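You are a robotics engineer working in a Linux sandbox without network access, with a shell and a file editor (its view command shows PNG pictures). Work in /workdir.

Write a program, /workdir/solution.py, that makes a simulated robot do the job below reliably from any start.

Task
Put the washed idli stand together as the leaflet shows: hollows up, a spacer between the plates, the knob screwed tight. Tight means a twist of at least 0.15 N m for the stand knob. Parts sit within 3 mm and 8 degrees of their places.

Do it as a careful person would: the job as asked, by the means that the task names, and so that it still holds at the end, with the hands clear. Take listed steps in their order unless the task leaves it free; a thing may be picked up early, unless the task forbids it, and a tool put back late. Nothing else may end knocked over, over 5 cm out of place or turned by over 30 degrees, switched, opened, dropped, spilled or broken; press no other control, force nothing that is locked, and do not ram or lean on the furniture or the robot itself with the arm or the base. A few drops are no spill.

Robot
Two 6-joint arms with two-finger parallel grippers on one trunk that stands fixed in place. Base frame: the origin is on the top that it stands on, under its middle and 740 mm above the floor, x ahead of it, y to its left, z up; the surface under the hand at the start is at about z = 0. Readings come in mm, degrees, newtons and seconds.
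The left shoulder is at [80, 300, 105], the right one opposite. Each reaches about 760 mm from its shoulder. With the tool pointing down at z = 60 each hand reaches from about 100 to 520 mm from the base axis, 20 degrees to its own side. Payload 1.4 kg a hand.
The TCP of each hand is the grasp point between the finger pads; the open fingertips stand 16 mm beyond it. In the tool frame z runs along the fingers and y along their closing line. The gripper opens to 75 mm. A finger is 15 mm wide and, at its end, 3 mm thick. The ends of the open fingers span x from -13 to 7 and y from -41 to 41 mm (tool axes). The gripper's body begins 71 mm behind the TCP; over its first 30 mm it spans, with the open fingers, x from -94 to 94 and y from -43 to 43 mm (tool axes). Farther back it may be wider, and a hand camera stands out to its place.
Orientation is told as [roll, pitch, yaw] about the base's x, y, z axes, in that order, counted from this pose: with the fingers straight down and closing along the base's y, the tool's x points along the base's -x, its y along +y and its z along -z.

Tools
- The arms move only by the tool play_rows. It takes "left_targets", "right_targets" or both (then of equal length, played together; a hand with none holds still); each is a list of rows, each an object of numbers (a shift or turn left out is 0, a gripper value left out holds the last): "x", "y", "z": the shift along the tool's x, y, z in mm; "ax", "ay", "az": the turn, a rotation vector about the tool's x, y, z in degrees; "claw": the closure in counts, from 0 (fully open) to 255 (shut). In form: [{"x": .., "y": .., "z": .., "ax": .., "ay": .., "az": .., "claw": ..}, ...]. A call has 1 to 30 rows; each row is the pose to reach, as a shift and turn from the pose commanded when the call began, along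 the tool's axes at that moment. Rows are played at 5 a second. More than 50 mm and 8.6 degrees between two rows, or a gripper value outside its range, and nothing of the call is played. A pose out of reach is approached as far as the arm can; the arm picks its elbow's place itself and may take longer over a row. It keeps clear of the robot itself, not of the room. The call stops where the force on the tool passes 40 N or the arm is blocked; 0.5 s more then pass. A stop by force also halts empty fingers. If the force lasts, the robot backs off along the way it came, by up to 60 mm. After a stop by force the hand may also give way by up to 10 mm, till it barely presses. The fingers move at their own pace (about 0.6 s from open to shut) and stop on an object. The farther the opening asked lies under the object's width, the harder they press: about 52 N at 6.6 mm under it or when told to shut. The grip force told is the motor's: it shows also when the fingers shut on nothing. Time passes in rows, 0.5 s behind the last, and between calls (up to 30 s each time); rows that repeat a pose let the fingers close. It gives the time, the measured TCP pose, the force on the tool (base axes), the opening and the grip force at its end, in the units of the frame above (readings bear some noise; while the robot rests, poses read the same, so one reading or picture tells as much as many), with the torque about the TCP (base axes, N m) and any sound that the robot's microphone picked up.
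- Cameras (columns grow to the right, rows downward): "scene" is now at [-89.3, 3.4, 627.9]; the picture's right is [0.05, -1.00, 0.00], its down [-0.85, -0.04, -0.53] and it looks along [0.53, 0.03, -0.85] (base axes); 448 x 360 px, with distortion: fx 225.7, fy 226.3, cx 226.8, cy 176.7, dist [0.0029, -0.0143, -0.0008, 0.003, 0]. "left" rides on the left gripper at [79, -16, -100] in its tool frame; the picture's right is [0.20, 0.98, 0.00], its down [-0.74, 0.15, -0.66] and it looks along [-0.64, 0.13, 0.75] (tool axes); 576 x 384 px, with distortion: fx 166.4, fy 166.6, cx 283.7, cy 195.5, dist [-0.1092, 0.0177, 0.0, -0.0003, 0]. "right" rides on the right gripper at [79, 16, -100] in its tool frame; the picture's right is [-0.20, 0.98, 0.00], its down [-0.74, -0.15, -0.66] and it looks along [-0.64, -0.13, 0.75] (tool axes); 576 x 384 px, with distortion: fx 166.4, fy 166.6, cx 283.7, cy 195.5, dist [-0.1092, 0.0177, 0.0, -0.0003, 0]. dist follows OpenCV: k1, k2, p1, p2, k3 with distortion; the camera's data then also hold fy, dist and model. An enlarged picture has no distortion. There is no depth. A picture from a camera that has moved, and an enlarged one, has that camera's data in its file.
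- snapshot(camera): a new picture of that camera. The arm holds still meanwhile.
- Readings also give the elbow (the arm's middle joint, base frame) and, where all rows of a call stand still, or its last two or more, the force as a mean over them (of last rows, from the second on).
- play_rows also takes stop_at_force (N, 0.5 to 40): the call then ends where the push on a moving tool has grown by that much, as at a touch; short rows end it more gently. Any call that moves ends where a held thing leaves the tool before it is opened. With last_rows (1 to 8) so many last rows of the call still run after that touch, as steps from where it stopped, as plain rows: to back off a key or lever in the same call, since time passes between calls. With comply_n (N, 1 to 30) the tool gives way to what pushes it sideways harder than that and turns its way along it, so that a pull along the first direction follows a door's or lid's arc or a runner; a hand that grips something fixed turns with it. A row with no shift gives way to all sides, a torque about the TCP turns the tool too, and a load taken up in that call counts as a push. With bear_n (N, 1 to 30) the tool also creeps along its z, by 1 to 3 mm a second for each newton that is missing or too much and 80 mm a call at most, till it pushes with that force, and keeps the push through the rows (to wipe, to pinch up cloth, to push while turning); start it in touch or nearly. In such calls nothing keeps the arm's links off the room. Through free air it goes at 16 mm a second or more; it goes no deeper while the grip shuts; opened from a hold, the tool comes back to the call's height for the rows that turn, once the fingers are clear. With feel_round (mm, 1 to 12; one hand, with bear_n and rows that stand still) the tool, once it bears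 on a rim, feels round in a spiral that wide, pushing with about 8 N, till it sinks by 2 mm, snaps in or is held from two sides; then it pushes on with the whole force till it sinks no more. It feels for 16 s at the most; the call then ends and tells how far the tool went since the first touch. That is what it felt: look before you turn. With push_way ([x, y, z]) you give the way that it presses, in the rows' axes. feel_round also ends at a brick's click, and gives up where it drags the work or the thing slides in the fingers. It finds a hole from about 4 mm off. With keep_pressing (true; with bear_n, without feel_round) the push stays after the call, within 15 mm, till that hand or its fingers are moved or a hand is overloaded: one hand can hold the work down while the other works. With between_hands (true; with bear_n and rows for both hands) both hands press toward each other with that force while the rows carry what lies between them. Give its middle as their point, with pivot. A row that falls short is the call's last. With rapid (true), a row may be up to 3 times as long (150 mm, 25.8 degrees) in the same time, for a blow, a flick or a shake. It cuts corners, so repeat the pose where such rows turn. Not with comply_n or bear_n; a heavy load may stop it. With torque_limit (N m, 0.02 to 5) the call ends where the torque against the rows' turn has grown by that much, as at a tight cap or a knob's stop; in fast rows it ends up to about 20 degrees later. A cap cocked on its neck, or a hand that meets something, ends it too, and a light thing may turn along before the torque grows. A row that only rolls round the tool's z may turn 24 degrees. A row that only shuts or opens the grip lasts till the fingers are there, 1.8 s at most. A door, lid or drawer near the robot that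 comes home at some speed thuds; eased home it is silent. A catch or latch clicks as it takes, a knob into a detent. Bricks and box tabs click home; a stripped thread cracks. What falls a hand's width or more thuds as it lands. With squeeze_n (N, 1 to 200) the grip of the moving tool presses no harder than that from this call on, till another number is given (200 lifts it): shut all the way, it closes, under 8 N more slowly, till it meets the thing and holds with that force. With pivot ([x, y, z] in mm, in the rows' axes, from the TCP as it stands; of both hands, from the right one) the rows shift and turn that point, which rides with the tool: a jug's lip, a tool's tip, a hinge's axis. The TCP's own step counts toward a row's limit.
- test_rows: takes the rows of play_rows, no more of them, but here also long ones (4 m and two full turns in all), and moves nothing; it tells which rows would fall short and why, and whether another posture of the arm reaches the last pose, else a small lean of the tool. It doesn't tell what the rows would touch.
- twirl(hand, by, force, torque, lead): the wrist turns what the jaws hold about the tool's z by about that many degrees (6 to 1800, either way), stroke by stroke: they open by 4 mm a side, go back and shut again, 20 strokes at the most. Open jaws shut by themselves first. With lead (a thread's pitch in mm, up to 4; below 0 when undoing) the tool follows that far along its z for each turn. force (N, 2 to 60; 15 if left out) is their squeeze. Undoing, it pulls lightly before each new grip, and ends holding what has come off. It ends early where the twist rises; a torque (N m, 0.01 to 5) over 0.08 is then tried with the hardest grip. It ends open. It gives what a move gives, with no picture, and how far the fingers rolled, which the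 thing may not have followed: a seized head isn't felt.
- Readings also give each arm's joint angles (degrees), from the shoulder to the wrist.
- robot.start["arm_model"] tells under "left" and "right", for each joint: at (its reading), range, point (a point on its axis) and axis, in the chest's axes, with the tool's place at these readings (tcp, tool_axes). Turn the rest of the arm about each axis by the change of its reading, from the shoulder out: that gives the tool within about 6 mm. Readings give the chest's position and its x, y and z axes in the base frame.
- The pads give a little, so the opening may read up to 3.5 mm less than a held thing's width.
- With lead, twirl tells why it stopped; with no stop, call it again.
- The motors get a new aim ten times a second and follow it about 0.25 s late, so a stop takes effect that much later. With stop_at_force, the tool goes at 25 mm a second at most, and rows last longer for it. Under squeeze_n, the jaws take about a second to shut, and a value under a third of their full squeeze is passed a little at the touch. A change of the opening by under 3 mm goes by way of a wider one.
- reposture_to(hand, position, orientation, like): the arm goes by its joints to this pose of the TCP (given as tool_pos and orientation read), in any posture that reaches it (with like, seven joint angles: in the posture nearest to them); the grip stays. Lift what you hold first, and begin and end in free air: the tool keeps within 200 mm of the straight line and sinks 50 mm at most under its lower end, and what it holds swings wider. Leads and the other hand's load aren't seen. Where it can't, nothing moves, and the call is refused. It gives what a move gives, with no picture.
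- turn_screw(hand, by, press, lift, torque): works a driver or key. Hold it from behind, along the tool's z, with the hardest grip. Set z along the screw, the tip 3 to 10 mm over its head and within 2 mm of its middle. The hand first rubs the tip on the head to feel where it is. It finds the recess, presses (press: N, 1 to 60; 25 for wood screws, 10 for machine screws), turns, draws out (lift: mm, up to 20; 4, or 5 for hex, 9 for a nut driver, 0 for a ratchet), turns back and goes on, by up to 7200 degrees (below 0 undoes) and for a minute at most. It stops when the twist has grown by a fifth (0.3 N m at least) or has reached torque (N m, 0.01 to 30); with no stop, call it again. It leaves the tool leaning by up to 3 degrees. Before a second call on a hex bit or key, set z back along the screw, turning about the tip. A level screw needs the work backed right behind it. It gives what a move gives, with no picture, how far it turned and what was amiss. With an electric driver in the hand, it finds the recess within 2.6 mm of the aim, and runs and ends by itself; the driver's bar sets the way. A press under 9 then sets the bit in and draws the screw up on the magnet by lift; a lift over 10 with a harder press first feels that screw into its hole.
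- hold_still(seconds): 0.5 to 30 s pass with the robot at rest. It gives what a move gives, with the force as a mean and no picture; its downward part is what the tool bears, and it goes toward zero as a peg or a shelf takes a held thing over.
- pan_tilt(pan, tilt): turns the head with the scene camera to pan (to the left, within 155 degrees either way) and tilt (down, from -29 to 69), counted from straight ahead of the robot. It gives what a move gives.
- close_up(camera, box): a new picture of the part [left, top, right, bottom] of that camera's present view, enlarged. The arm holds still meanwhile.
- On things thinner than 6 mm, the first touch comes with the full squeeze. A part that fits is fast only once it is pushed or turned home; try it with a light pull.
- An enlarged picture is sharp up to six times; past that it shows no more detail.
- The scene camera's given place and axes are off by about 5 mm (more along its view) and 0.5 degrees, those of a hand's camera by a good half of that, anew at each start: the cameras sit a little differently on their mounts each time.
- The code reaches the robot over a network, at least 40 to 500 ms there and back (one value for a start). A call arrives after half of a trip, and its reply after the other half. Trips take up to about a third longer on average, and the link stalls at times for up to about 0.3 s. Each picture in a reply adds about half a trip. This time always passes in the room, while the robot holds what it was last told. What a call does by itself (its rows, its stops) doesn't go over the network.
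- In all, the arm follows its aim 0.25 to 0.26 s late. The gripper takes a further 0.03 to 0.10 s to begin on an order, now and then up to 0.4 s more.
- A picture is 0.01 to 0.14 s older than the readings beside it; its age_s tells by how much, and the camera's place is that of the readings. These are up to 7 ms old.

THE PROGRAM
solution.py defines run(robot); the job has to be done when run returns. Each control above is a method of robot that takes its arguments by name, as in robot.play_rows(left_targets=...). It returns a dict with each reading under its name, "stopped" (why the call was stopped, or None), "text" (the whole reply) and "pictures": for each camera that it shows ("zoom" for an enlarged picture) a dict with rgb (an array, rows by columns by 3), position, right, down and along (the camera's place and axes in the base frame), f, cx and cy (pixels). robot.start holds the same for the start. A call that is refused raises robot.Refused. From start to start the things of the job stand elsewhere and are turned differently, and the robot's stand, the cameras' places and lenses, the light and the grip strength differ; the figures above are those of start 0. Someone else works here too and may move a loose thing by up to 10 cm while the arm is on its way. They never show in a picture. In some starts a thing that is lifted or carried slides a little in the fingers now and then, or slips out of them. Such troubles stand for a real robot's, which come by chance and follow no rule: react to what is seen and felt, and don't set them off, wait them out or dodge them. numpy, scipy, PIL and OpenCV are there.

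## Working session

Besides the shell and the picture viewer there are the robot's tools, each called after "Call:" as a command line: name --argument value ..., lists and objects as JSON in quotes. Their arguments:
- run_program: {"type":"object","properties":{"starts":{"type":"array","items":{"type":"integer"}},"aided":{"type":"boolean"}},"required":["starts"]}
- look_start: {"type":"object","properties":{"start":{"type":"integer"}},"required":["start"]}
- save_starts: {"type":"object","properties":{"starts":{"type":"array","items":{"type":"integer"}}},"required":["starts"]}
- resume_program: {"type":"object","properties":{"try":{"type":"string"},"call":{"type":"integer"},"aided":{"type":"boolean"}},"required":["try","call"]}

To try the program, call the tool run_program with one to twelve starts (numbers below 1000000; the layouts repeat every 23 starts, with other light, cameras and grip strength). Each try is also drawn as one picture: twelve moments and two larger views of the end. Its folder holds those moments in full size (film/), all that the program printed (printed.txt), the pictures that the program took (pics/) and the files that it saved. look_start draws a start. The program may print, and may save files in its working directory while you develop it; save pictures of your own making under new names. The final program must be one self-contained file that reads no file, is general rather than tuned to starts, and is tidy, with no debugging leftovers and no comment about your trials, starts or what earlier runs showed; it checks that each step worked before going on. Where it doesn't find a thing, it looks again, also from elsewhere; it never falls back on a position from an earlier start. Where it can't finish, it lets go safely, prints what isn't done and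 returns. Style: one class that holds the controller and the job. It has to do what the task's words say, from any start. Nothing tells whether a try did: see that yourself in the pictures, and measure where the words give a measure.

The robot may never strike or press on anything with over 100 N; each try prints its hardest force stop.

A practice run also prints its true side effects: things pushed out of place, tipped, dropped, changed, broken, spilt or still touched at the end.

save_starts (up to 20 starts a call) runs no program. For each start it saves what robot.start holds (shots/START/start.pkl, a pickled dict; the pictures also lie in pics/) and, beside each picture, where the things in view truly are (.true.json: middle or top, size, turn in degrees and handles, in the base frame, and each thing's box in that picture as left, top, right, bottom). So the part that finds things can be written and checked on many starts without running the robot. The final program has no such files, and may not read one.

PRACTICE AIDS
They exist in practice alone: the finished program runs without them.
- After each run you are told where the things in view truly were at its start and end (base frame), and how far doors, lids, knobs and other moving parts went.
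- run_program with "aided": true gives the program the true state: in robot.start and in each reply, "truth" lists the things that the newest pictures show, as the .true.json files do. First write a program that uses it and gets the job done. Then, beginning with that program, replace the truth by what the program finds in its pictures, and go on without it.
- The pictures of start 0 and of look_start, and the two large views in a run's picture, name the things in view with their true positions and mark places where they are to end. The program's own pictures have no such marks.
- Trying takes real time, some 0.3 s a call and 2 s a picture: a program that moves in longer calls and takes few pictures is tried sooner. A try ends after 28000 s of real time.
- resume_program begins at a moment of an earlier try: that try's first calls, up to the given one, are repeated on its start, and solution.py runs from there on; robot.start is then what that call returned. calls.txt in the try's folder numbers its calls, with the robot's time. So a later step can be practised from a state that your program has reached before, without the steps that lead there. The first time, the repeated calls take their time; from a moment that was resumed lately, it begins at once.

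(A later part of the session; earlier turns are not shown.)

```bash
cd /workdir && sed -n 1,420p solution.py
```

```text
"""Assembles the idli stand: plates and spacers onto the rod in turn, then the knob, screwed tight."""
import re
from contextlib import contextmanager, suppress
from itertools import islice, permutations, product, takewhile

import cv2
import numpy as np
from scipy.optimize import least_squares
from scipy.spatial.transform import Rotation

HANDS = ('left', 'right')
JOINTS = [0, 1, 3, 4, 5, 6]  # the readings that belong to a real joint
DOWN = np.diag([-1.0, 1.0, -1.0])  # the tool's axes with the fingers straight down
UP = np.array([0.0, 0.0, 1.0])
PARK = np.array([0.0, -45.0, 105.0, 15.0, 90.0, 0.0])  # a posture out of the head's view
STIFFNESS = np.array([80.0, 80.0, 80.0, 10.0, 10.0, 10.0])  # of the joints, in N m / rad
PAD = np.array([1.5, 0.0, 9.0])  # where the fingers pinch, in the tool's frame
COUNTER = (-60.0, -780.0), (640.0, 780.0)  # the corners of the area that is searched

ORDER = ('plate', 'spacer') * 3 + ('plate', 'knob')  # as in the leaflet, where each plate is turned 45 degrees on
ATTEMPTS = 12  # at one step
HOVER = 14.0  # the gap over the rod's tip at which parts are carried
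PRESS = 24.0  # N on the stand while the knob is tightened
TWIST, AMPLE_TWIST = 0.25, 0.75  # readings in N m that show a tight knob, with and without the stand slipping round

# Sizes of the things in mm. A plate's frame lies in the middle of its deck, its x through a hollow; the frames of a
# spacer and of the knob lie at half their height. BELOW is a part's depth under its frame, MOUTH that of its bore's
# lower end, WIDTH its size between the fingers and HOLD the height over its frame at which it is pinched.
PLATE_R, DECK, RIM = 80.0, 13.7, 10.3
BELOW = {'foot': 0.0, 'plate': DECK, 'spacer': 12.0, 'knob': 19.5}
MOUTH = {'plate': 3.0, 'spacer': 12.0, 'knob': 19.5}
WIDTH = {'plate': 3.0, 'spacer': 18.0, 'knob': 34.0, 'rod': 8.0}
HOLD = {'spacer': 8.0, 'knob': 9.0}
ROD_TOP, PITCH = 131.0, 1.25
FIRST_DECK, STOREY, KNOB_PLAY = 32.7, 27.0, 7.6
TRAY_FLOOR, LEAFLET, LEAFLET_LEAN = 4.0, 420.0, 35.0
STEAM_HOLES = np.array([[r * np.cos(a + k * np.pi / 2), r * np.sin(a + k * np.pi / 2), 0.0] for k in range(4)
                        for r, a in ((54, np.pi / 4), (67, np.pi / 4 - 0.1), (67, np.pi / 4 + 0.1))])

# The other parts as convex pieces: the rings (radius, height) that bound a piece, the number of points taken on
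# its outline, and whether it is known to be darker inside. SHARP is the contrast that counts as a clear edge,
# SURE the share of the outline that must show for a part to count as seen.
SHAPES = {'foot': [([(59.8, 8)], 48, False), ([(9, 29)], 8, False), ([(2.75, 130.5)], 8, False)],
          'spacer': [([(8.5, -12), (9, -11.5), (9, 11.5), (8.5, 12)], 36, False),
                     ([(8.6, 12)], 18, False), ([(5.2, 12)], 18, True)],
          'knob': [([(14.2, -0.4), (16.4, 1.5), (16.4, 14.5), (12, 17.5), (7.4, 19)], 44, True),
                   ([(10.8, -19.5), (10.8, -0.4)], 28, True)]}
SHARP = {'foot': 0.06, 'spacer': 0.06, 'knob': 0.15}
SURE = {'foot': 0.55, 'spacer': 0.58, 'knob': 0.42}
SURE_FROM_HAND = {'foot': 0.55, 'spacer': 0.45, 'knob': 0.35}


def other_hand(hand):
    return HANDS[1 - HANDS.index(hand)]


def behind(point, eye, distance):
    """The place on the counter that lies this far behind a point, as seen from the eye."""
    return (point + distance * (point - eye) / apart(point, eye)) * [1, 1, 0]


def is_found(thing):
    return thing is not None


def rot(vector):
    """The rotation matrix of a rotation vector in degrees."""
    return cv2.Rodrigues(np.radians(np.asarray(vector, float)))[0]


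def rotvec(matrix):
    return np.degrees(cv2.Rodrigues(np.ascontiguousarray(matrix))[0].ravel())


def pose(position, rotation=np.eye(3)):
    frame = np.eye(4)
    frame[:3, :3], frame[:3, 3] = rotation, position
    return frame


def inv(frame):
    return pose(-frame[:3, :3].T @ frame[:3, 3], frame[:3, :3].T)


def apply(frame, points):
    return np.asarray(points, float) @ frame[:3, :3].T + frame[:3, 3]


def nudge(frame, step):
    """The frame shifted by step[:3] and turned about its own origin by step[3:]."""
    return pose(frame[:3, 3] + step[:3], rot(step[3:6]) @ frame[:3, :3])


def shifted(frame, shift):
    return pose(frame[:3, 3] + shift, frame[:3, :3])


def turned(frame, angle):
    """The frame turned about its own z."""
    return frame @ pose([0, 0, 0], rot([0, 0, angle]))


def spun(frame, angle):
    """The frame turned about the vertical through its origin."""
    return nudge(frame, np.array([0, 0, 0, 0, 0, angle]))


def slope(frame):
    """The angle between the frame's z and straight up."""
    return float(np.degrees(np.arccos(np.clip(frame[2, 2], -1, 1))))


def gap(goal, frame):
    """The step that nudges frame onto goal."""
    return np.r_[goal[:3, 3] - frame[:3, 3], rotvec(goal[:3, :3] @ frame[:3, :3].T)]


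def yaw_of(frame):
    return np.degrees(np.arctan2(frame[1, 0], frame[0, 0]))


def wrap(angle, period):
    return (angle + period / 2) % period - period / 2


def apart(a, b):
    """The level distance between two points."""
    return float(np.hypot(a[0] - b[0], a[1] - b[1]))


def ring(radius, height=0.0, count=24):
    angle = np.arange(count) * 2 * np.pi / count
    return np.c_[radius * np.cos(angle), radius * np.sin(angle), np.full(count, float(height))]


def footing(kind, rotation):
    """The height of a part's frame over the floor that it rests on when it is turned like this."""
    if kind == 'plate':
        return DECK
    points = np.vstack([ring(*sizes) for rings, _, _ in SHAPES[kind] for sizes in rings])
    return max(0.0, -(points @ rotation[2]).min())


def lean_of(kind, frame):
    """How far a part is from standing upright; a spacer may stand on either end."""
    return min(slope(frame), 180 - slope(frame)) if kind == 'spacer' else slope(frame)


def is_upright(kind, frame):
    return kind == 'plate' or slope(frame) < 15


def attitude(heading, tilt=0.0, lean=0.0):
    """Tool axes with the fingers tilted from straight down toward the heading, and leant sideways."""
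    return rot([0, 0, heading]) @ rot([0, -tilt, 0]) @ rot([lean, 0, 0]) @ DOWN


def camera_frame(picture):
    axes = np.column_stack([picture['right'], picture['down'], picture['along']])
    return pose(picture['position'], Rotation.from_matrix(axes).as_matrix())


def pixels(picture, points):
    """Where points, given in the camera's frame, show in the picture."""
    depth = np.maximum(points[..., 2], 1.0)
    x, y = points[..., 0] / depth, points[..., 1] / depth
    if 'dist' in picture:
        k1, k2 = picture['dist'][:2]
        square = np.minimum(x * x + y * y, 9.0)
        x, y = (v * (1 + square * (k1 + square * k2)) for v in (x, y))
    return np.stack([picture['f'] * x + picture['cx'], picture.get('fy', picture['f']) * y + picture['cy']], -1)


def lens_of(picture):
    return np.array([[picture['f'], 0, picture['cx']], [0, picture['f'], picture['cy']], [0, 0, 1]])


def pinhole(picture):
    """The matrix that takes a direction in the base frame to its pixel."""
    return lens_of(picture) @ picture['frame'][:3, :3].T


def project(picture, points):
    return pixels(picture, apply(inv(picture['frame']), points))


def on_plane(picture, frame, places, height):
    """Where the rays through these pixels meet the plane z = height, for a camera at frame."""
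    rays = np.c_[(places - [picture['cx'], picture['cy']]) / picture['f'], np.ones(len(places))] @ frame[:3, :3].T
    return frame[:3, 3] + rays * ((height - frame[2, 3]) / rays[:, 2])[:, None]


def sample(image, places):
    places = places.astype(np.float32)
    return cv2.remap(image, places[..., 0], places[..., 1], cv2.INTER_LINEAR)


class Mishap(Exception):
    """A step went wrong and may be tried anew."""


class IdliStand:
    """The controller and the job. Poses are 4 x 4 matrices in the base frame, in mm and degrees."""

    def __init__(self, robot):
        self.robot = robot
        self.reading = robot.start
        self.links = {hand: self.read_links(hand) for hand in HANDS}
        self.shoulder = {hand: self.links[hand]['point'][0] for hand in HANDS}
        self.lens = robot.start['pictures']
        self.mount = {hand: inv(self.told_tool(hand)) @ camera_frame(self.lens[hand]) for hand in HANDS}
        self.head = camera_frame(self.lens['scene'])
        self.head_error = np.eye(4)
        self.parked = {hand: apply(self.chain(hand, PARK)[0], [0, 0, -90]) for hand in HANDS}
        self.error = {hand: np.zeros(24) for hand in HANDS}  # of the arm's seat, joint zeros, sag and camera
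        self.calibrated = False
        self.view = None  # the head's last panorama
        self.bounds = []  # the walls and the leaflet, each as a frame and a width
        self.verdicts = {}  # whether the robot allows a pose
        self.spoilt = []  # grips that have failed
        self.doubtful = []  # places where a part has turned out not to be as it seemed
        self.loose = {'plate': [], 'spacer': [], 'knob': []}
        self.held = {hand: None for hand in HANDS}  # the kind of the part and its pose in the tool's frame
        self.origin = None  # where the held part was taken from
        self.foot = None  # the place of the stand
        self.home = None  # the place that it came from, while it is set aside
        self.stack = []  # the poses of the parts that are on the rod
        self.slack = KNOB_PLAY  # the way that the knob has still to go
        self.tight = False

    # ---- kinematics ----

    def read_links(self, hand):
        model = self.robot.start['arm_model'][hand]
        chest = np.array(self.robot.start['chest position'])
        axes = np.array(model['axis'])[JOINTS]
        return {'at': np.array(model['at'])[JOINTS], 'range': np.array(model['range'])[JOINTS],
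                'point': np.array(model['point'])[JOINTS] + chest,
                'axis': axes / np.linalg.norm(axes, axis=1)[:, None],
                'tool': pose(np.array(model['tcp']) + chest,
                             Rotation.from_matrix(np.array(model['tool_axes']).T).as_matrix())}

    def chain(self, hand, joints):
        """The tool's pose as the robot reckons it, with each joint's axis and a point on it."""
        links, frame, axes, points = self.links[hand], np.eye(4), [], []
        for axis, point, angle in zip(links['axis'], links['point'], joints - links['at']):
            axes.append(frame[:3, :3] @ axis)
            points.append(apply(frame, point))
            turn = rot(axis * angle)
            frame = frame @ pose(point - turn @ point, turn)
        return frame @ links['tool'], np.array(axes), np.array(points)

    def true_tool(self, hand, joints, error=None):
        """The tool's pose with the errors of the arm's seat, its joints' zeros and their sag put right."""
        error = self.error[hand] if error is None else error
        tool, axes, points = self.chain(hand, joints)
        lever = np.sum(np.cross(UP, apply(tool, [0, 0, -120]) - points) * axes, axis=1) / 100
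        seat = pose(self.shoulder[hand])
        return nudge(seat, error[:6]) @ inv(seat) @ self.chain(hand, joints + error[6:12] + error[12:18] * lever)[0]

    def true_camera(self, hand, joints, error=None):
        error = self.error[hand] if error is None else error
        return self.true_tool(hand, joints, error) @ nudge(self.mount[hand], error[18:])

    def jacobian(self, hand, joints):
        tool, axes, points = self.chain(hand, joints)
        return np.vstack([np.radians(np.cross(axes, tool[:3, 3] - points)).T, axes.T])

    def solve(self, hand, goal, seed=None, spare=2.0):
        """Joint readings that bring the tool to goal, or None if that leaves less than spare to a joint's end."""
        joints = np.array([0.0, 10, 95, 60, 90, 0]) if seed is None else np.array(seed)
        for _ in range(30):
            miss = gap(goal, self.true_tool(hand, joints))
            if np.abs(miss).max() < 0.02:
                joints[[0, 5]] = wrap(joints[[0, 5]], 360)
                return joints if self.spare(hand, joints) >= spare else None
            jacobian = self.jacobian(hand, joints)
            step = np.linalg.solve(jacobian.T @ jacobian + 1e-3 * np.eye(6), jacobian.T @ miss)
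            joints = joints + step * min(1.0, 25 / np.abs(step).max())
        return None

    def spare(self, hand, joints):
        """The least angle that is left to the end of a joint or to a straight elbow."""
        low, high = self.links[hand]['range'].T
        return min(np.minimum(joints - low, high - joints).min(), joints[2] - 22)

    def told_tool(self, hand):
        turn = Rotation.from_euler('xyz', self.reading[hand + '_orientation'], degrees=True).as_matrix()
        return pose(self.reading[hand + '_tool_pos'], turn @ DOWN)

    def joints(self, hand, told=None):
        """The joint readings, refined by the finer reading of the tool's pose."""
        joints = np.array(self.reading[hand + '_joint angles'])[JOINTS]
        miss = gap(self.told_tool(hand) if told is None else told, self.chain(hand, joints)[0])
        weight = np.array([1, 1, 1, 2, 2, 2])
        jacobian = self.jacobian(hand, joints) * weight[:, None]
        return joints + np.linalg.solve(jacobian.T @ jacobian + 0.5 * np.eye(6), jacobian.T @ (miss * weight))

    def tool(self, hand):
        return self.true_tool(hand, self.joints(hand))

    def bearing(self, hand, point):
        """The direction from the arm's shoulder to a point."""
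        return np.degrees(np.arctan2(point[1] - self.shoulder[hand][1], point[0] - self.shoulder[hand][0]))

    # ---- moving ----

    def call(self, control, **arguments):
        try:
            reply = getattr(self.robot, control)(**arguments)
        except self.robot.Refused as refusal:
            raise Mishap(f'the robot refused a call: {refusal}') from refusal
        if 'left_tool_pos' in reply:
            self.reading = reply
        return reply

    def rows(self, hand, postures, since=None):
        """The argument that gives one row for each posture, counted from the present one or from since."""
        start = inv(self.told_tool(hand) if since is None else self.chain(hand, since)[0])
        steps = [gap(start @ self.chain(hand, joints)[0], np.eye(4)) for joints in postures]
        for before, step in zip(steps, steps[1:]):
            if step[3:] @ before[3:] < -120 ** 2:  # A turn past half a circle goes on the same way round.
                step[3:] *= 1 - 360 / np.linalg.norm(step[3:])
        return {hand + '_targets': [dict(zip(('x', 'y', 'z', 'ax', 'ay', 'az'), map(float, step))) for step in steps]}

    def play(self, hand, postures, since=None, **options):
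        """Plays one row for each posture. Returns why it was stopped, or None."""
        for first in range(0, len(postures), 30):
            rows = self.rows(hand, postures[first:first + 30], postures[first - 1] if first else since)
            reply = self.call('play_rows', **rows, **options)
            if reply['stopped'] or 'out of reach' in reply['text']:
                return reply['stopped'] or 'out of reach'
        return None

    def sweep(self, hand, postures, stride=36.0):
        """Rows along straight lines in joint space through the postures, eased in and out."""
        fine = np.vstack([np.linspace(a, b, 30) for a, b in zip(postures, postures[1:])])
        tools = [self.chain(hand, joints)[0] for joints in fine]
        steps = np.array([gap(b, a) for a, b in zip(tools, tools[1:])])
        cost = np.maximum(np.linalg.norm(steps[:, :3], axis=1) / stride, np.linalg.norm(steps[:, 3:], axis=1) / 7.5)
        way = np.r_[0, np.cumsum(cost + 1e-9)]
        count = int(np.ceil(way[-1])) + 2
        pace = np.minimum(1.0, 0.4 * np.minimum(np.arange(1, count + 1), np.arange(count, 0, -1)))
        return [np.array([np.interp(mark, way, column) for column in fine.T])
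                for mark in np.cumsum(pace) / pace.sum() * way[-1]]

    def line(self, hand, goal, stride=12.0, **options):
        """Tries to move the tool straight to goal. Returns why it was stopped, or None."""
        joints, start = self.joints(hand), self.tool(hand)
        step = gap(goal, start)
        count = int(max(np.linalg.norm(step[:3]) / stride, np.linalg.norm(step[3:]) / 6)) + 1
        postures = []
        for part in np.arange(1, count + 1) / count:
            joints = self.solve(hand, nudge(start, step * part), joints, spare=-1.0)
            if joints is None:
                return 'out of reach'
            postures.append(joints)
        return self.play(hand, postures, **options)

    def settle(self, hand, goal, within=0.6, tries=5):
        """Creeps up to goal against the joints' friction. Returns the distance that is left."""
        for attempt in range(tries + 1):
            miss = gap(goal, self.tool(hand))
            left = max(np.linalg.norm(miss[:3]), 0.7 * np.linalg.norm(miss[3:]))
            if left < within or attempt == tries or self.line(hand, goal):
                return left

    def claw(self, hand, opening, **options):
        """Sets the fingers to an opening in mm and returns the opening that they come to."""
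        row = {'claw': int(round(255 * (1 - np.clip(opening, 0, 75) / 75)))}
        return self.call('play_rows', **{hand + '_targets': [row, row]}, **options)[hand + '_opening']

    # ---- pictures ----

    def camera(self, name):
        return self.head @ self.head_error if name == 'scene' else self.true_camera(name, self.joints(name))

    def enlarge(self, name, box):
        """An enlarged picture, with the camera's corrected pose under 'frame'."""
        picture = dict(self.call('close_up', camera=name, box=[int(round(v)) for v in box])['pictures']['zoom'])
        picture['told'] = camera_frame(picture)
        if name == 'scene':
            picture['frame'] = picture['told'] @ self.head_error
        else:
            picture['joints'] = self.joints(name, picture['told'] @ inv(self.mount[name]))
            picture['frame'] = self.true_camera(name, picture['joints'])
        picture['colour'] = picture['rgb'].astype(np.float32)
        picture['grey'] = picture['colour'].mean(axis=2)
        return picture

    def look(self, name, points):
        """An enlarged picture of the part of the view that holds these points."""
        full = np.array(self.lens[name]['rgb'].shape[1::-1], float)
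        places = np.clip(pixels(self.lens[name], apply(inv(self.camera(name)), points)), 0, full)
        low, high = places.min(axis=0), places.max(axis=0)
        size = full * np.clip(((high - low) / full).max(), 1 / 6, 1)
        corner = np.clip((low + high - size) / 2, 0, full - size)
        return self.enlarge(name, np.r_[corner, corner + size])

    def panorama(self, name, low, high, zoom):
        """Enlarged pictures of the counter between two corners, joined to one that looks straight down."""
        eye, step = self.camera(name)[:3, 3], 0.8
        view = {'frame': pose(eye, rot([0, 0, -90]) @ rot([180, 0, 0])), 'f': eye[2] / step,
                'cx': (high[1] - eye[1]) / step, 'cy': (high[0] - eye[0]) / step}
        size = int((high[1] - low[1]) / step), int((high[0] - low[0]) / step)
        full = np.array(self.lens[name]['rgb'].shape[1::-1], float)
        ground = np.mgrid[low[0]:high[0]:30j, low[1]:high[1]:60j, 0:1].reshape(3, -1).T
        places = pixels(self.lens[name], apply(inv(self.camera(name)), ground))
        places = places[((places > 0) & (places < full)).all(axis=1)]
        tile = full / zoom
        first, last = np.minimum(places.min(axis=0), full - tile), np.maximum(places.max(axis=0) - tile, 0)
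        counts = np.ceil(np.maximum(last - first, 0) / (0.9 * tile)).astype(int) + 1
        total = np.zeros((size[1], size[0], 4), np.float32)
        for index in np.ndindex(*counts):
            corner = first + (last - first) * index / np.maximum(counts - 1, 1)
            if ((places > corner) & (places < corner + tile)).all(axis=1).any():
                picture = self.enlarge(name, np.r_[corner, corner + tile])
                height, width = picture['grey'].shape
                weight = np.outer(np.hanning(height), np.hanning(width)).astype(np.float32)[..., None]
                warp = pinhole(view) @ np.linalg.inv(pinhole(picture))
```

```bash
cd /workdir && sed -n 420,900p solution.py
```

```text
                warp = pinhole(view) @ np.linalg.inv(pinhole(picture))
                total += cv2.warpPerspective(np.dstack([picture['colour'] * weight, weight]), warp, size)
        view['colour'] = total[..., :3] / np.maximum(total[..., 3:], 1e-12)
        view['grey'] = view['colour'].mean(axis=2)
        return view

    # ---- keeping clear ----

    def mounts(self):
        """The head's pole and the arms' seats, as upright cylinders: x, y, radius, top."""
        rows = [[0, 0, 40, 600], [0, 0, 55, 25]]
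        for hand in HANDS:
            x, y = self.shoulder[hand][:2]
            rows += [[x, y, 60, 140], [x, y - 65, 40, 12], [x, y + 65, 40, 12]]
        return rows

    def obstacles(self, ignore=()):
        """Everything that stands on the counter, as upright cylinders: x, y, radius, top."""
        def counts(thing):
            return not any(thing is other for other in ignore)

        rows = self.mounts()
        for kind, radius, top in (('plate', PLATE_R, RIM), ('spacer', 10, 12), ('knob', 18, 20)):
            for frame in filter(counts, self.loose[kind]):
                lean = np.hypot(*frame[:2, 2])
                rows.append([*frame[:2, 3], radius + 5 * lean, frame[2, 3] + top + radius * lean * (kind == 'plate')])
        if self.foot is not None and counts(self.foot):
            rows += [[*self.foot[:2], 60, 12], [*self.foot[:2], 30, 22], [*self.foot[:2], 10, ROD_TOP]]
            if self.stack and counts(self.top_plate()):
                rows.append([*self.foot[:2], PLATE_R, self.top_plate()[2, 3] + RIM])
            if len(self.stack) == len(ORDER):
                rows.append([*self.foot[:2], 18, self.top_deck() + self.slack + 2 * BELOW['knob']])
        return np.array(rows, float)

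    def hull(self, hand, opening, loaded=True):
        """Balls (x, y, z, radius) in the tool's frame that outline the gripper and what it holds."""
        balls = [[x, side * (opening / 2 + y), 16 - back, 0]
                 for back, thick in ((0, 3), (6, 5), (12, 6.5), (20, 9), (30, 13), (45, 20), (60, 28), (75, 30))
                 for x in np.linspace(max(-4 - 1.15 * back, -94), 7, 2 + back // 9)
                 for y in (0, thick) for side in (-1, 1)]
        balls += [[x, y, -86, 15] for x in (-80, -56, -32, -8) for y in (-30, 0, 30)]
        balls += [[-44, 0, z, 35] for z in (-120, -160)] + [[*self.mount[hand][:3, 3], 24], [30, 0, -120, 12]]
        if loaded and self.held[hand] is not None:
            kind, grip = self.held[hand]
            if kind == 'plate':
                points = np.vstack([ring(PLATE_R, count=32)] + [ring(r, -DECK, 20) for r in (0, 15, 30, 45, 60)])
                balls += list(np.c_[apply(grip, points), np.full(len(points), 2.0)])
            else:
                balls.append([*grip[:3, 3], 15 if kind == 'spacer' else 24])
        return np.array(balls, float)

    def clearance(self, hand, joints, hull, obstacles, floor=11.0):
        """The least distance of hand, wrist and elbow from the things, the floor, the bounds and the other hand."""
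        balls = np.vstack([np.c_[apply(self.true_tool(hand, joints), hull[:, :3]), hull[:, 3]],
                           np.c_[self.chain(hand, joints)[2][2:5], [62, 50, 50]]])
        out = np.linalg.norm(balls[:, None, :2] - obstacles[:, :2], axis=2) - obstacles[:, 2]
        over = balls[:, None, 2] - obstacles[:, 3]
        things = np.hypot(np.maximum(out, 0), np.maximum(over, 0)) + np.minimum(np.maximum(out, over), 0)
        room = np.minimum(things.min(axis=1), balls[:, 2] - floor)
        room = np.minimum(room, np.linalg.norm(balls[:, :3] - self.parked[other_hand(hand)], axis=1) - 140)
        for board, width in self.bounds:
            local = apply(inv(board), balls[:, :3])
            room = np.minimum(room, np.maximum(-local[:, 0], np.abs(local[:, 1]) - width / 2))
        return (room - balls[:, 3]).min()

    def in_sight(self, hand, tool, point):
        """Whether the plates on the stand leave the hand's camera a view of a point on or beside them."""
        if not self.stack or self.foot is None or point[2] > FIRST_DECK - DECK:
            return True
        ray = np.linspace(apply(tool, self.mount[hand][:3, 3]), point, 40)
        over_stand = np.linalg.norm(ray[:, :2] - self.foot[:2], axis=1) < PLATE_R + 3
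        return not np.any(over_stand & (ray[:, 2] > FIRST_DECK - 5) & (ray[:, 2] < self.top_deck() + RIM + 3))

    def raised(self, hand, joints, height):
        """A posture with the tool lifted to this height, drawn in toward the arm as far as that needs."""
        tool = self.true_tool(hand, joints)
        inward = -rot([0, 0, self.bearing(hand, tool[:3, 3])])[:, 0]
        for draw, tilt in ((0, 0), (0, 8), (30, 8), (60, 14), (100, 20), (150, 25)):
            shift = draw * inward + max(0.0, height - tool[2, 3]) * UP
            found = self.solve(hand, nudge(tool, np.r_[shift, tilt * np.cross(UP, inward)]), joints)
            if found is not None:
                return found
        return joints

    def short_rows(self, hand, postures):
        """The numbers of the rows at which the robot, which keeps clear of its own body, would fall short."""
        verdict = self.call('test_rows', **self.rows(hand, postures))['text'].split('(')[0]
        return [int(number) for number in re.findall(r'\d+', verdict)]

    def allows(self, hand, tool):
        """Whether the robot lets the hand come down to this pose."""
        key = hand, *np.round(tool[:3].ravel(), 1)
        if key not in self.verdicts:
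            low = self.solve(hand, shifted(tool, -3 * UP), spare=0.5)
            if low is None:
                return False
            high = self.raised(hand, low, 150)
            postures = [*np.linspace(self.joints(hand), high, 12)[1:], *np.linspace(high, low, 6)[1:]]
            self.verdicts[key] = len(postures) not in self.short_rows(hand, postures)
        return self.verdicts[key]

    def ways(self, hand, start, goal):
        """Yields lists of postures by way of which the arm may get from start to goal, the simplest first."""
        yield []
        lifts = [(self.raised(hand, start, first), self.raised(hand, goal, second))
                 for first, second in ((110, 110), (110, 200), (200, 200), (230, 230))]
        for up, over in lifts:
            yield from ([up], [over], [up, over])
        swings = 0.0, (start[0] + goal[0]) / 2, goal[0], start[0]
        for bend, swing in product(((-5, 95, 65), (-20, 105, 45), (5, 80, 45)), swings):
            via = np.array([swing, *bend, 90, 0])
            yield from ([via], [lifts[0][0], via, lifts[0][1]], [lifts[2][0], via, lifts[2][1]])

    def route(self, hand, goal, margin=22.0):
        """The postures, from the present one to goal, of the way that best keeps clear of things; or None."""
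        start = self.joints(hand)
        hull, obstacles = self.hull(hand, self.reading[hand + '_opening']), self.obstacles()
        ends = np.array([[self.clearance(hand, joints, hull, obstacles)] for joints in (start, goal)])
        best, least = None, 12.0
        for way in self.ways(hand, start, goal):
            stops = [start, *way, goal]
            fine = np.vstack([np.linspace(a, b, int(np.abs(b - a).max() / 2.5) + 2) for a, b in zip(stops, stops[1:])])
            near = np.array([np.abs(fine - joints).max(axis=1) for joints in (start, goal)])
            needs = np.minimum(margin, (ends - 2 + 0.3 * near).min(axis=0))
            lacks = list(takewhile(lambda lack: lack < least, (
                need - self.clearance(hand, joints, hull, obstacles) for need, joints in zip(needs, fine))))
            if len(lacks) == len(fine) and not self.short_rows(hand, fine[::-(len(fine) // 30 + 1)][::-1]):
                best, least = stops, max(lacks)
                if least <= 0:
                    break
        return best

    def follow(self, hand, route):
        if route is None:
            raise Mishap(f'the {hand} arm finds no clear way')
        stopped = self.play(hand, self.sweep(hand, route))
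        if stopped:
            raise Mishap(f'the {hand} arm was stopped on its way: {stopped}')

    def is_parked(self, hand):
        return np.abs(self.joints(hand) - PARK).max() <= 5

    def park(self, *hands):
        for hand in hands:
            if not self.is_parked(hand):
                self.follow(hand, self.route(hand, PARK))

    # ---- finding plates ----

    @staticmethod
    def dark_spots(picture, size):
        """The middles of small dark ellipses of up to about size pixels across."""
        grey = cv2.GaussianBlur(picture['grey'], (0, 0), 0.7)
        width = 2 * int(np.clip(size, 4, 25)) + 1
        around = cv2.morphologyEx(grey, cv2.MORPH_CLOSE, cv2.getStructuringElement(cv2.MORPH_ELLIPSE, (width, width)))
        count, labels, boxes, middles = cv2.connectedComponentsWithStats((grey < 0.6 * around).astype(np.uint8))
        spots = []
        for index in range(1, count):
            x, y, w, h, area = boxes[index]
            if 4 <= area <= width ** 2 and min(x, y) > 0 and x + w < grey.shape[1] and y + h < grey.shape[0]:
                spread = np.linalg.eigvalsh(np.cov(np.nonzero(labels[y:y + h, x:x + w] == index)) + np.eye(2) / 12)
                if area > 0.88 * 4 * np.pi * np.sqrt(spread.prod()) and spread[1] < 30 * spread[0]:
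                    spots.append(middles[index])
        return np.array(spots).reshape(-1, 2)

    @staticmethod
    def centre_spots(picture, plate, holes, spots):
        """Moves each spot to the weighted middle of its steam hole."""
        grid = np.stack(np.meshgrid(*[np.linspace(-4.5, 4.5, 31)] * 2), -1)
        radius = np.linalg.norm(grid, axis=2)
        border = (radius > 3.7) & (radius < 4.6)
        terms = np.dstack([grid, np.ones_like(radius)])
        centred = []
        for hole, spot in zip(holes, spots):
            scale = project(picture, apply(plate, hole + np.eye(3)[:2])) - project(picture, apply(plate, hole))
            for _ in range(3):
                patch = sample(picture['grey'], spot + grid @ scale)
                deck = terms @ np.linalg.lstsq(terms[border], patch[border], rcond=None)[0]
                weight = np.clip(0.85 - patch / np.maximum(deck, 1), 1e-9, 0.4) * (radius < 4)
                spot = spot + (grid * weight[..., None]).sum(axis=(0, 1)) / weight.sum() @ scale
            centred.append(spot)
        return np.array(centred)

    def fit_plate(self, picture, spots, guess):
        """The pose of a plate from its steam holes, beginning at guess, or None; and the number of holes that fit."""
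        plate = guess
        for reach in (7, 6, 4, 2, 1.2):
            flat = on_plane(picture, inv(plate) @ picture['frame'], spots, 0)
            distance = np.linalg.norm(STEAM_HOLES[:, None] - flat, axis=2)
            nearest = distance.argmin(axis=1)
            seen = (distance.min(axis=1) < reach) & (distance.argmin(axis=0)[nearest] == np.arange(12))
            if seen.sum() < 5:
                return None, 0
            holes, places = STEAM_HOLES[seen], spots[nearest[seen]]
            plate = nudge(guess, least_squares(
                lambda step: np.r_[(project(picture, apply(nudge(guess, step), holes)) - places).ravel(), step[3:] / 8],
                np.zeros(6), loss='soft_l1').x)
        places = self.centre_spots(picture, plate, holes, places)
        fit = least_squares(lambda step: (project(picture, apply(nudge(plate, step), holes)) - places).ravel(),
                            np.zeros(6), loss='cauchy', f_scale=0.2)
        good = np.linalg.norm(fit.fun.reshape(-1, 2), axis=1) < 0.6
        groups = len(set(np.flatnonzero(seen)[good] // 3))
        return (nudge(plate, fit.x), int(good.sum())) if good.sum() >= 6 and groups >= 3 else (None, 0)

    @staticmethod
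    def parallel_guesses(picture, spots, near, reach):
        """Yields the likeliest poses of a plate that lies about parallel to the frame near."""
        camera = inv(near) @ picture['frame']
        flat, model = on_plane(picture, camera, spots, 0) @ [1, 1j, 0], STEAM_HOLES @ [1, 1j, 0]
        turn = (flat - flat[:, None]) / (model[3:] - model[:3, None])[..., None, None]
        middle = flat[:, None] - turn * model[:3, None, None, None]
        likely = (abs(abs(turn) - 1) < 0.22) & (abs(middle) < reach)
        turn, middle = turn[likely], middle[likely]
        miss = np.array([abs((turn * hole + middle)[:, None] - flat).min(axis=1) for hole in model])
        for index in np.argsort(-np.exp(-(miss / 4) ** 2).sum(axis=0))[:6]:
            place = camera[:3, 3] + ([middle[index].real, middle[index].imag, 0] - camera[:3, 3]) / abs(turn[index])
            yield near @ pose(place, rot([0, 0, np.angle(turn[index], True)]))

    @staticmethod
    def leaning_guesses(picture, spots, near, reach):
        """Yields poses of a plate, leaning any way, that put three groups of its steam holes onto groups of spots."""
        camera = inv(near) @ picture['frame']
        flat = on_plane(picture, camera, spots, 0)[:, :2]
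        groups = {tuple(row) for row in np.linalg.norm(flat - flat[:, None], axis=2) < 21 if row.sum() == 3}
        model = np.c_[STEAM_HOLES[:9, :2], np.ones(9)]
        for trio in permutations([flat[list(group)].mean(axis=0) for group in groups], 3):
            warp = np.linalg.solve(model.reshape(3, 3, 3).mean(axis=1), trio)
            distance = np.linalg.norm((model @ warp)[:, None] - flat, axis=2)
            if np.linalg.det(warp[:2]) > 0.2 and distance.min(axis=1).max() < 4 and np.linalg.norm(warp[2]) < reach:
                _, turn, shift = cv2.solvePnP(STEAM_HOLES[:9], spots[distance.argmin(axis=1)], lens_of(picture), None,
                                              flags=cv2.SOLVEPNP_IPPE)
                yield picture['frame'] @ pose(shift.ravel(), cv2.Rodrigues(turn)[0])

    def find_plates(self, picture, near, reach):
        """All plates that lie hollows up with their middles within reach of the frame near."""
        camera = inv(near) @ picture['frame']
        spots = self.dark_spots(picture, 7 * picture['f'] / max(np.linalg.norm(camera[:3, 3]) - 70, 60))
        spots = spots[np.linalg.norm(on_plane(picture, camera, spots, 0), axis=1) < reach + 90]
        plates = []
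        while len(spots) >= 6:
            plate, most = None, 0
            for guesses in (self.parallel_guesses, self.leaning_guesses):
                for guess in takewhile(lambda _: most < 9, guesses(picture, spots, near, reach)):
                    plate, most = max((plate, most), self.fit_plate(picture, spots, guess), key=lambda fit: fit[1])
            if plate is None:
                break
            plates.append(turned(plate, -90 * round(yaw_of(inv(near) @ plate) / 90)))
            spots = spots[np.linalg.norm(on_plane(picture, inv(plate) @ picture['frame'], spots, 0), axis=1) > 75]
        return plates

    def see_plate(self, camera, near, reach=30.0):
        """Looks at the plate that should be about at the frame near. Returns its pose, or None."""
        picture = self.look(camera, apply(near, ring(72 + reach / 3)))
        plates = self.find_plates(picture, near, reach)
        return min(plates, key=lambda plate: np.linalg.norm(gap(plate, near)[:3]), default=None)

    # ---- calibration ----

    def level_head(self):
        """Corrects the scene camera's height and lean, so that the plates on the trays lie level."""
        seen = [inv(self.camera('scene')) @ plate for plate in self.loose['plate']]

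        def corrected(step):
            return nudge(self.head, np.array([0, 0, step[0], step[1], step[2], 0]))

        def misses(step):
            plates = np.array([corrected(step) @ plate for plate in seen])
            return np.r_[(plates[:, 2, 3] - TRAY_FLOOR - DECK) / 0.3, np.degrees(plates[:, :2, 2]).ravel() / 0.1]

        step = least_squares(misses, np.zeros(3), loss='soft_l1').x
        step = least_squares(misses, step, loss='cauchy').x
        self.head_error = inv(self.head) @ corrected(step)
        self.loose['plate'] = [self.camera('scene') @ plate for plate in seen]

    def view_posture(self, hand, point, turn, tilt, lean, distance):
        """A posture from which the hand's camera sees the point beside the fingers, or None."""
        axes = attitude(self.bearing(hand, point) + turn, tilt, lean)
        tool = pose(point - axes @ (distance * np.array([-0.25, 0, 0.97]) + self.mount[hand][:3, 3]), axes)
        joints = self.solve(hand, tool, spare=4)
        if joints is None or self.clearance(hand, joints, self.hull(hand, 20), self.obstacles()) < 35:
            return None
        return joints if self.in_sight(hand, tool, point) and self.allows(hand, tool) else None

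    def view_plates(self, hand):
        """Looks at the nearest plates from many sides. Returns the joint readings and true camera pose of each view."""
        views = []
        plates = sorted(self.loose['plate'], key=lambda plate: apart(plate[:3, 3], self.shoulder[hand]))[:3]
        self.claw(hand, 16)
        for index, turn, tilt, lean in (
                (0, -75, 12, 0), (0, -30, 35, 0), (0, 0, 3, 0), (0, 75, 12, 0), (1, 60, 20, -15),
                (1, 0, 35, 0), (1, -10, 5, 12), (1, -70, 20, 10), (2, 0, 35, 0), (0, 35, 25, 15)):
            plate = plates[index % len(plates)]
            joints = next(filter(is_found, (
                self.view_posture(hand, plate[:3, 3], turn * part, tilt + more, lean, distance)
                for part, more, distance in ((1, 0, 200), (1, 8, 200), (0.6, 8, 220), (0.6, 12, 260)))), None)
            route = None if joints is None else self.route(hand, joints, margin=35)
            if route is None:
                continue
            self.follow(hand, route)
            picture = self.look(hand, apply(plate, ring(92)))
            for seen in self.find_plates(picture, plate, 35)[:1]:
                views.append((picture['joints'], plate @ inv(seen) @ picture['frame']))
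        return views

    def calibrate(self, hand):
        """Fits the errors of an arm and its camera to plates that the head has placed. Returns whether they fit."""
        views = self.view_plates(hand)
        spread = np.array([10, 10, 5, 0.4, 0.8, 0.5, 0.4, 0.6, 0.6, 3, 3, 4,
                           0.01, 0.15, 0.15, 0.4, 0.4, 0.01, 3, 3, 5, 0.3, 0.3, 0.3])
        usual = np.zeros(24)
        usual[15:17] = 0.4
        noise = np.array([0.3, 0.3, 0.3, 0.08, 0.08, 0.08])

        def misses(error):
            return np.r_[np.ravel([gap(camera, self.true_camera(hand, joints, error)) / noise
                                   for joints, camera in views]), (error - usual) / spread]

        fit = least_squares(misses, usual, loss='soft_l1', f_scale=2.0, x_scale=spread)
        self.error[hand] = fit.x
        worst = np.abs(fit.fun[:-24]).reshape(-1, 6).max(axis=1, initial=0)
        return len(views) >= 5 and np.sum(worst > 5) <= 1

    # ---- finding the foot, the spacers and the knob ----

    @staticmethod
    def gradients(picture, blur):
        """The steps in brightness and in two hues along x and y, as logarithms of their ratios."""
        known = picture.setdefault('gradients', {})
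        if blur not in known:
            mix = np.float32([[1 / 3, 1 / 3, 1 / 3], [1, -1, 0], [0, -1, 1]]) * 2.5 * blur
            logs = cv2.GaussianBlur(np.log(picture['colour'] + 12) @ mix.T, (0, 0), blur)
            known[blur] = np.gradient(logs, axis=1), np.gradient(logs, axis=0)
        return known[blur]

    @staticmethod
    def outline(picture, kind, frame):
        """Points on a part's visible edges, in its frame, with their outward normals in the picture and shades."""
        eye = apply(inv(frame), picture['frame'][:3, 3])
        flip = np.array([1, -1, -1]) if kind == 'spacer' and eye[2] < 0 else np.ones(3)
        face = (abs(eye[2]) - BELOW[kind]) / np.linalg.norm(eye)
        pieces = []
        for rings, count, shade in SHAPES[kind]:
            if kind == 'spacer' and len(rings) == 1:  # An end face shows less the more it is seen edge on.
                count = 2 * int(count / 2 * np.clip(3 * face - 0.4, 0, 1))
                if count < 4:
                    continue
            points = np.vstack([ring(*sizes, 40) for sizes in rings]) * flip
            places = project(picture, apply(frame, points)).astype(np.float32)
            loop = cv2.convexHull(places, returnPoints=False).ravel()
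            loop = np.r_[loop, loop[0]]
            way = np.r_[0, np.cumsum(np.linalg.norm(np.diff(places[loop], axis=0), axis=1))]
            marks = np.linspace(0, way[-1], count, endpoint=False)
            edge, after, before = (
                np.column_stack([np.interp((marks + more) % way[-1], way, values) for values in source.T])
                for source, more in ((points[loop], 0), (places[loop], 1), (places[loop], -1)))
            normals = (after - before) @ [[0, -1], [1, 0]]
            normals /= np.linalg.norm(normals, axis=1)[:, None] + 1e-9
            pieces.append((np.c_[edge, normals, np.full(len(edge), shade)], (after + before) / 2 + normals,
                           places[loop] if len(rings) > 1 else None))

        def is_hidden(place, own):
            return any(body is not None and body is not own and cv2.pointPolygonTest(body, tuple(place), False) >= 0
                       for _, _, body in pieces)

        rows = np.array([row for piece, outside, own in pieces for row, place in zip(piece, outside)
                         if own is None or not is_hidden(place, own)])
        return rows[:, :3], rows[:, 3:5], rows[:, 5]

    def contrast(self, picture, blur, places, normals, shades):
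        """How strong an edge of the expected way runs through each place, less the edges across it."""
        dx, dy = (sample(image, places) for image in self.gradients(picture, blur))
        nx, ny = normals[:, :1], normals[:, 1:]
        along, across = dx * nx + dy * ny, dy * nx - dx * ny
        return np.where(shades, along[..., 0], np.linalg.norm(along, axis=-1)) - 0.7 * np.linalg.norm(across, axis=-1)

    @staticmethod
    def scale(picture, frame):
        """Pixels to the mm at a frame."""
        return picture['f'] / max(apply(inv(picture['frame']), frame[:3, 3])[2], 30.0)

    def match(self, picture, kind, near, reach, step=1.5):
        """The level shift of the frame near, within reach, at which the part's outline fits best, and its score."""
        points, normals, shades = self.outline(picture, kind, near)
        span = np.arange(-reach, reach + 0.1, step)
        shifts = np.stack(np.meshgrid(span, span, 0), -1).reshape(-1, 3)
        places = project(picture, apply(near, points))
        moves = project(picture, near[:3, 3] + shifts) - project(picture, near[:3, 3])
        blur = max(1.0, round(0.6 * step * self.scale(picture, near)))
        strength = self.contrast(picture, blur, places + moves[:, None], normals, shades)
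        scores = np.tanh(strength / SHARP[kind]).mean(axis=1)
        return shifted(near, shifts[scores.argmax()]), float(scores.max())

    def fit_shape(self, picture, kind, guess, spread):
        """Draws a part's outline onto the edges nearby. Returns its pose and the share of the outline that is seen.

        spread tells how far the pose may stray from the guess: its shifts in mm and its turns in degrees."""
        scale, step = self.scale(picture, guess), np.zeros(6)
        blur = max(1.0, round(0.25 * scale))
        for reach in (2.5, 1.5, 1.0, 0.8):
            frame = nudge(guess, step)
            points, normals, shades = self.outline(picture, kind, frame)
            offsets = np.linspace(-1, 1, 31)[:, None] * max(reach * scale, 2.0)
            places = project(picture, apply(frame, points))
            strength = self.contrast(picture, blur, places + offsets[..., None] * normals, normals, shades).clip(0)
            peak = (strength * np.exp(-(offsets / offsets.max()) ** 2)).argmax(axis=0)
            weight = strength ** 4 * (np.abs(offsets - offsets[peak, 0]) < 1.5 * blur) + 1e-12
            found = places + normals * ((weight * offsets).sum(axis=0) / weight.sum(axis=0))[:, None]
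            trust = np.tanh(strength[peak, np.arange(len(peak))] / SHARP[kind])

            def misses(step):
                miss = np.sum((project(picture, apply(nudge(guess, step), points)) - found) * normals, axis=1)
                miss = miss / (0.4 + 0.12 * scale)
                return np.r_[0.2 * trust * np.sign(miss) * np.sqrt(np.log1p(miss ** 2)), step / spread]

            step = least_squares(misses, step, method='lm').x
        frame = nudge(guess, step)
        points, normals, shades = self.outline(picture, kind, frame)
        places = project(picture, apply(frame, points))[None]
        return frame, float(np.tanh(self.contrast(picture, blur, places, normals, shades) / SHARP[kind]).mean())

    def find_shape(self, picture, kind, near, reach, held=False):
        """The pose of a part that should be within reach of the frame near, and how well its outline fits there."""
        ray = near[:3, 3] - picture['frame'][:3, 3]
        ray /= np.linalg.norm(ray)
        level = self.match(picture, kind, near, reach, step=1.0)[0]
        if held:
            level = shifted(level, ray * (ray @ (near - level)[:3, 3]))
            starts = [near] + [shifted(level, depth * ray) for depth in (-4, 0, 4)]
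            spread = [2, 2, 2, 4, 4, 4]
        else:
            starts = [level]
            spread = [5, 5, 1] + [0.2 if slope(near) < 10 else 8] * 3
        return max((self.fit_shape(picture, kind, start, np.array(spread)) for start in starts),
                   key=lambda fit: fit[1] - 0.01 * np.linalg.norm(gap(fit[0], near)[:3]))

    # ---- taking stock ----

    def see(self, kind, camera, near, held=False, surer=0.0):
        """Looks at a part that should be about at the frame near. Returns its pose, or None."""
        if kind == 'plate':
            return self.see_plate(camera, near)
        around = np.vstack([ring(r + 12, height * 1.3) for rings, _, _ in SHAPES[kind] for r, height in rings])
        frame, quality = self.find_shape(self.look(camera, apply(near, around)), kind, near, 10, held)
        return frame if quality > (SURE if camera == 'scene' else SURE_FROM_HAND)[kind] + surer else None

    def find_edge(self, heading, nearest, sign):
        """The best straight edge beyond nearest at which the brightness steps up (1) or down (-1) along the heading.

        Returns a frame in its middle whose x points across it, and the share of it that is clear."""
        grid = np.stack(np.meshgrid(np.arange(nearest, nearest + 330, 1.5), np.arange(-640, 640, 4.0), 0), -1)[:, :, 0]
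        best = None, 0.0
        for turn in np.arange(heading - 5, heading + 5.1, 0.5):
            axes = rot([0, 0, turn])
            normal = sign * (self.view['frame'][:3, :3].T @ axes[:, 0])[None, :2]
            steps = self.contrast(self.view, 3.0, project(self.view, grid @ axes.T), normal, True)
            scores = cv2.blur(np.tanh(steps / 0.12), (1, int(LEAFLET / 4)))
            if scores.max() > best[1]:
                best = pose(axes @ grid[np.unravel_index(scores.argmax(), scores.shape)], axes), scores.max()
        return best

    def find_bounds(self):
        """Finds the side walls and the leaflet, which leans back from its lower edge."""
        self.bounds = []
        for side in (-1, 1):
            outermost = max([280.0] + [side * plate[1, 3] for plate in self.loose['plate']])
            wall, share = self.find_edge(90 * side, outermost + 120, -1)
            if share > 0.7:
                self.bounds.append((wall, np.inf))
        edge, share = self.find_edge(0, 350, 1)
        if share > 0.7:
            self.bounds.append((edge @ pose([-8, 0, 0], rot([0, LEAFLET_LEAN, 0])), LEAFLET + 20))

    def patch(self, point, radius):
        """The colours of the last panorama on rings round a point of the counter."""
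        points = np.array([ring(r) for r in np.linspace(radius / 2, radius, 8)]) + point * [1, 1, 0]
        return sample(self.view['colour'], project(self.view, points)).reshape(-1, 3)

    def floor(self, point):
        """The height of what things stand on at this point: a green tray or the counter."""
        def green(colours):
            return np.log((2 * colours[:, 1] + 1) / (colours[:, 0] + colours[:, 2] + 1))
```

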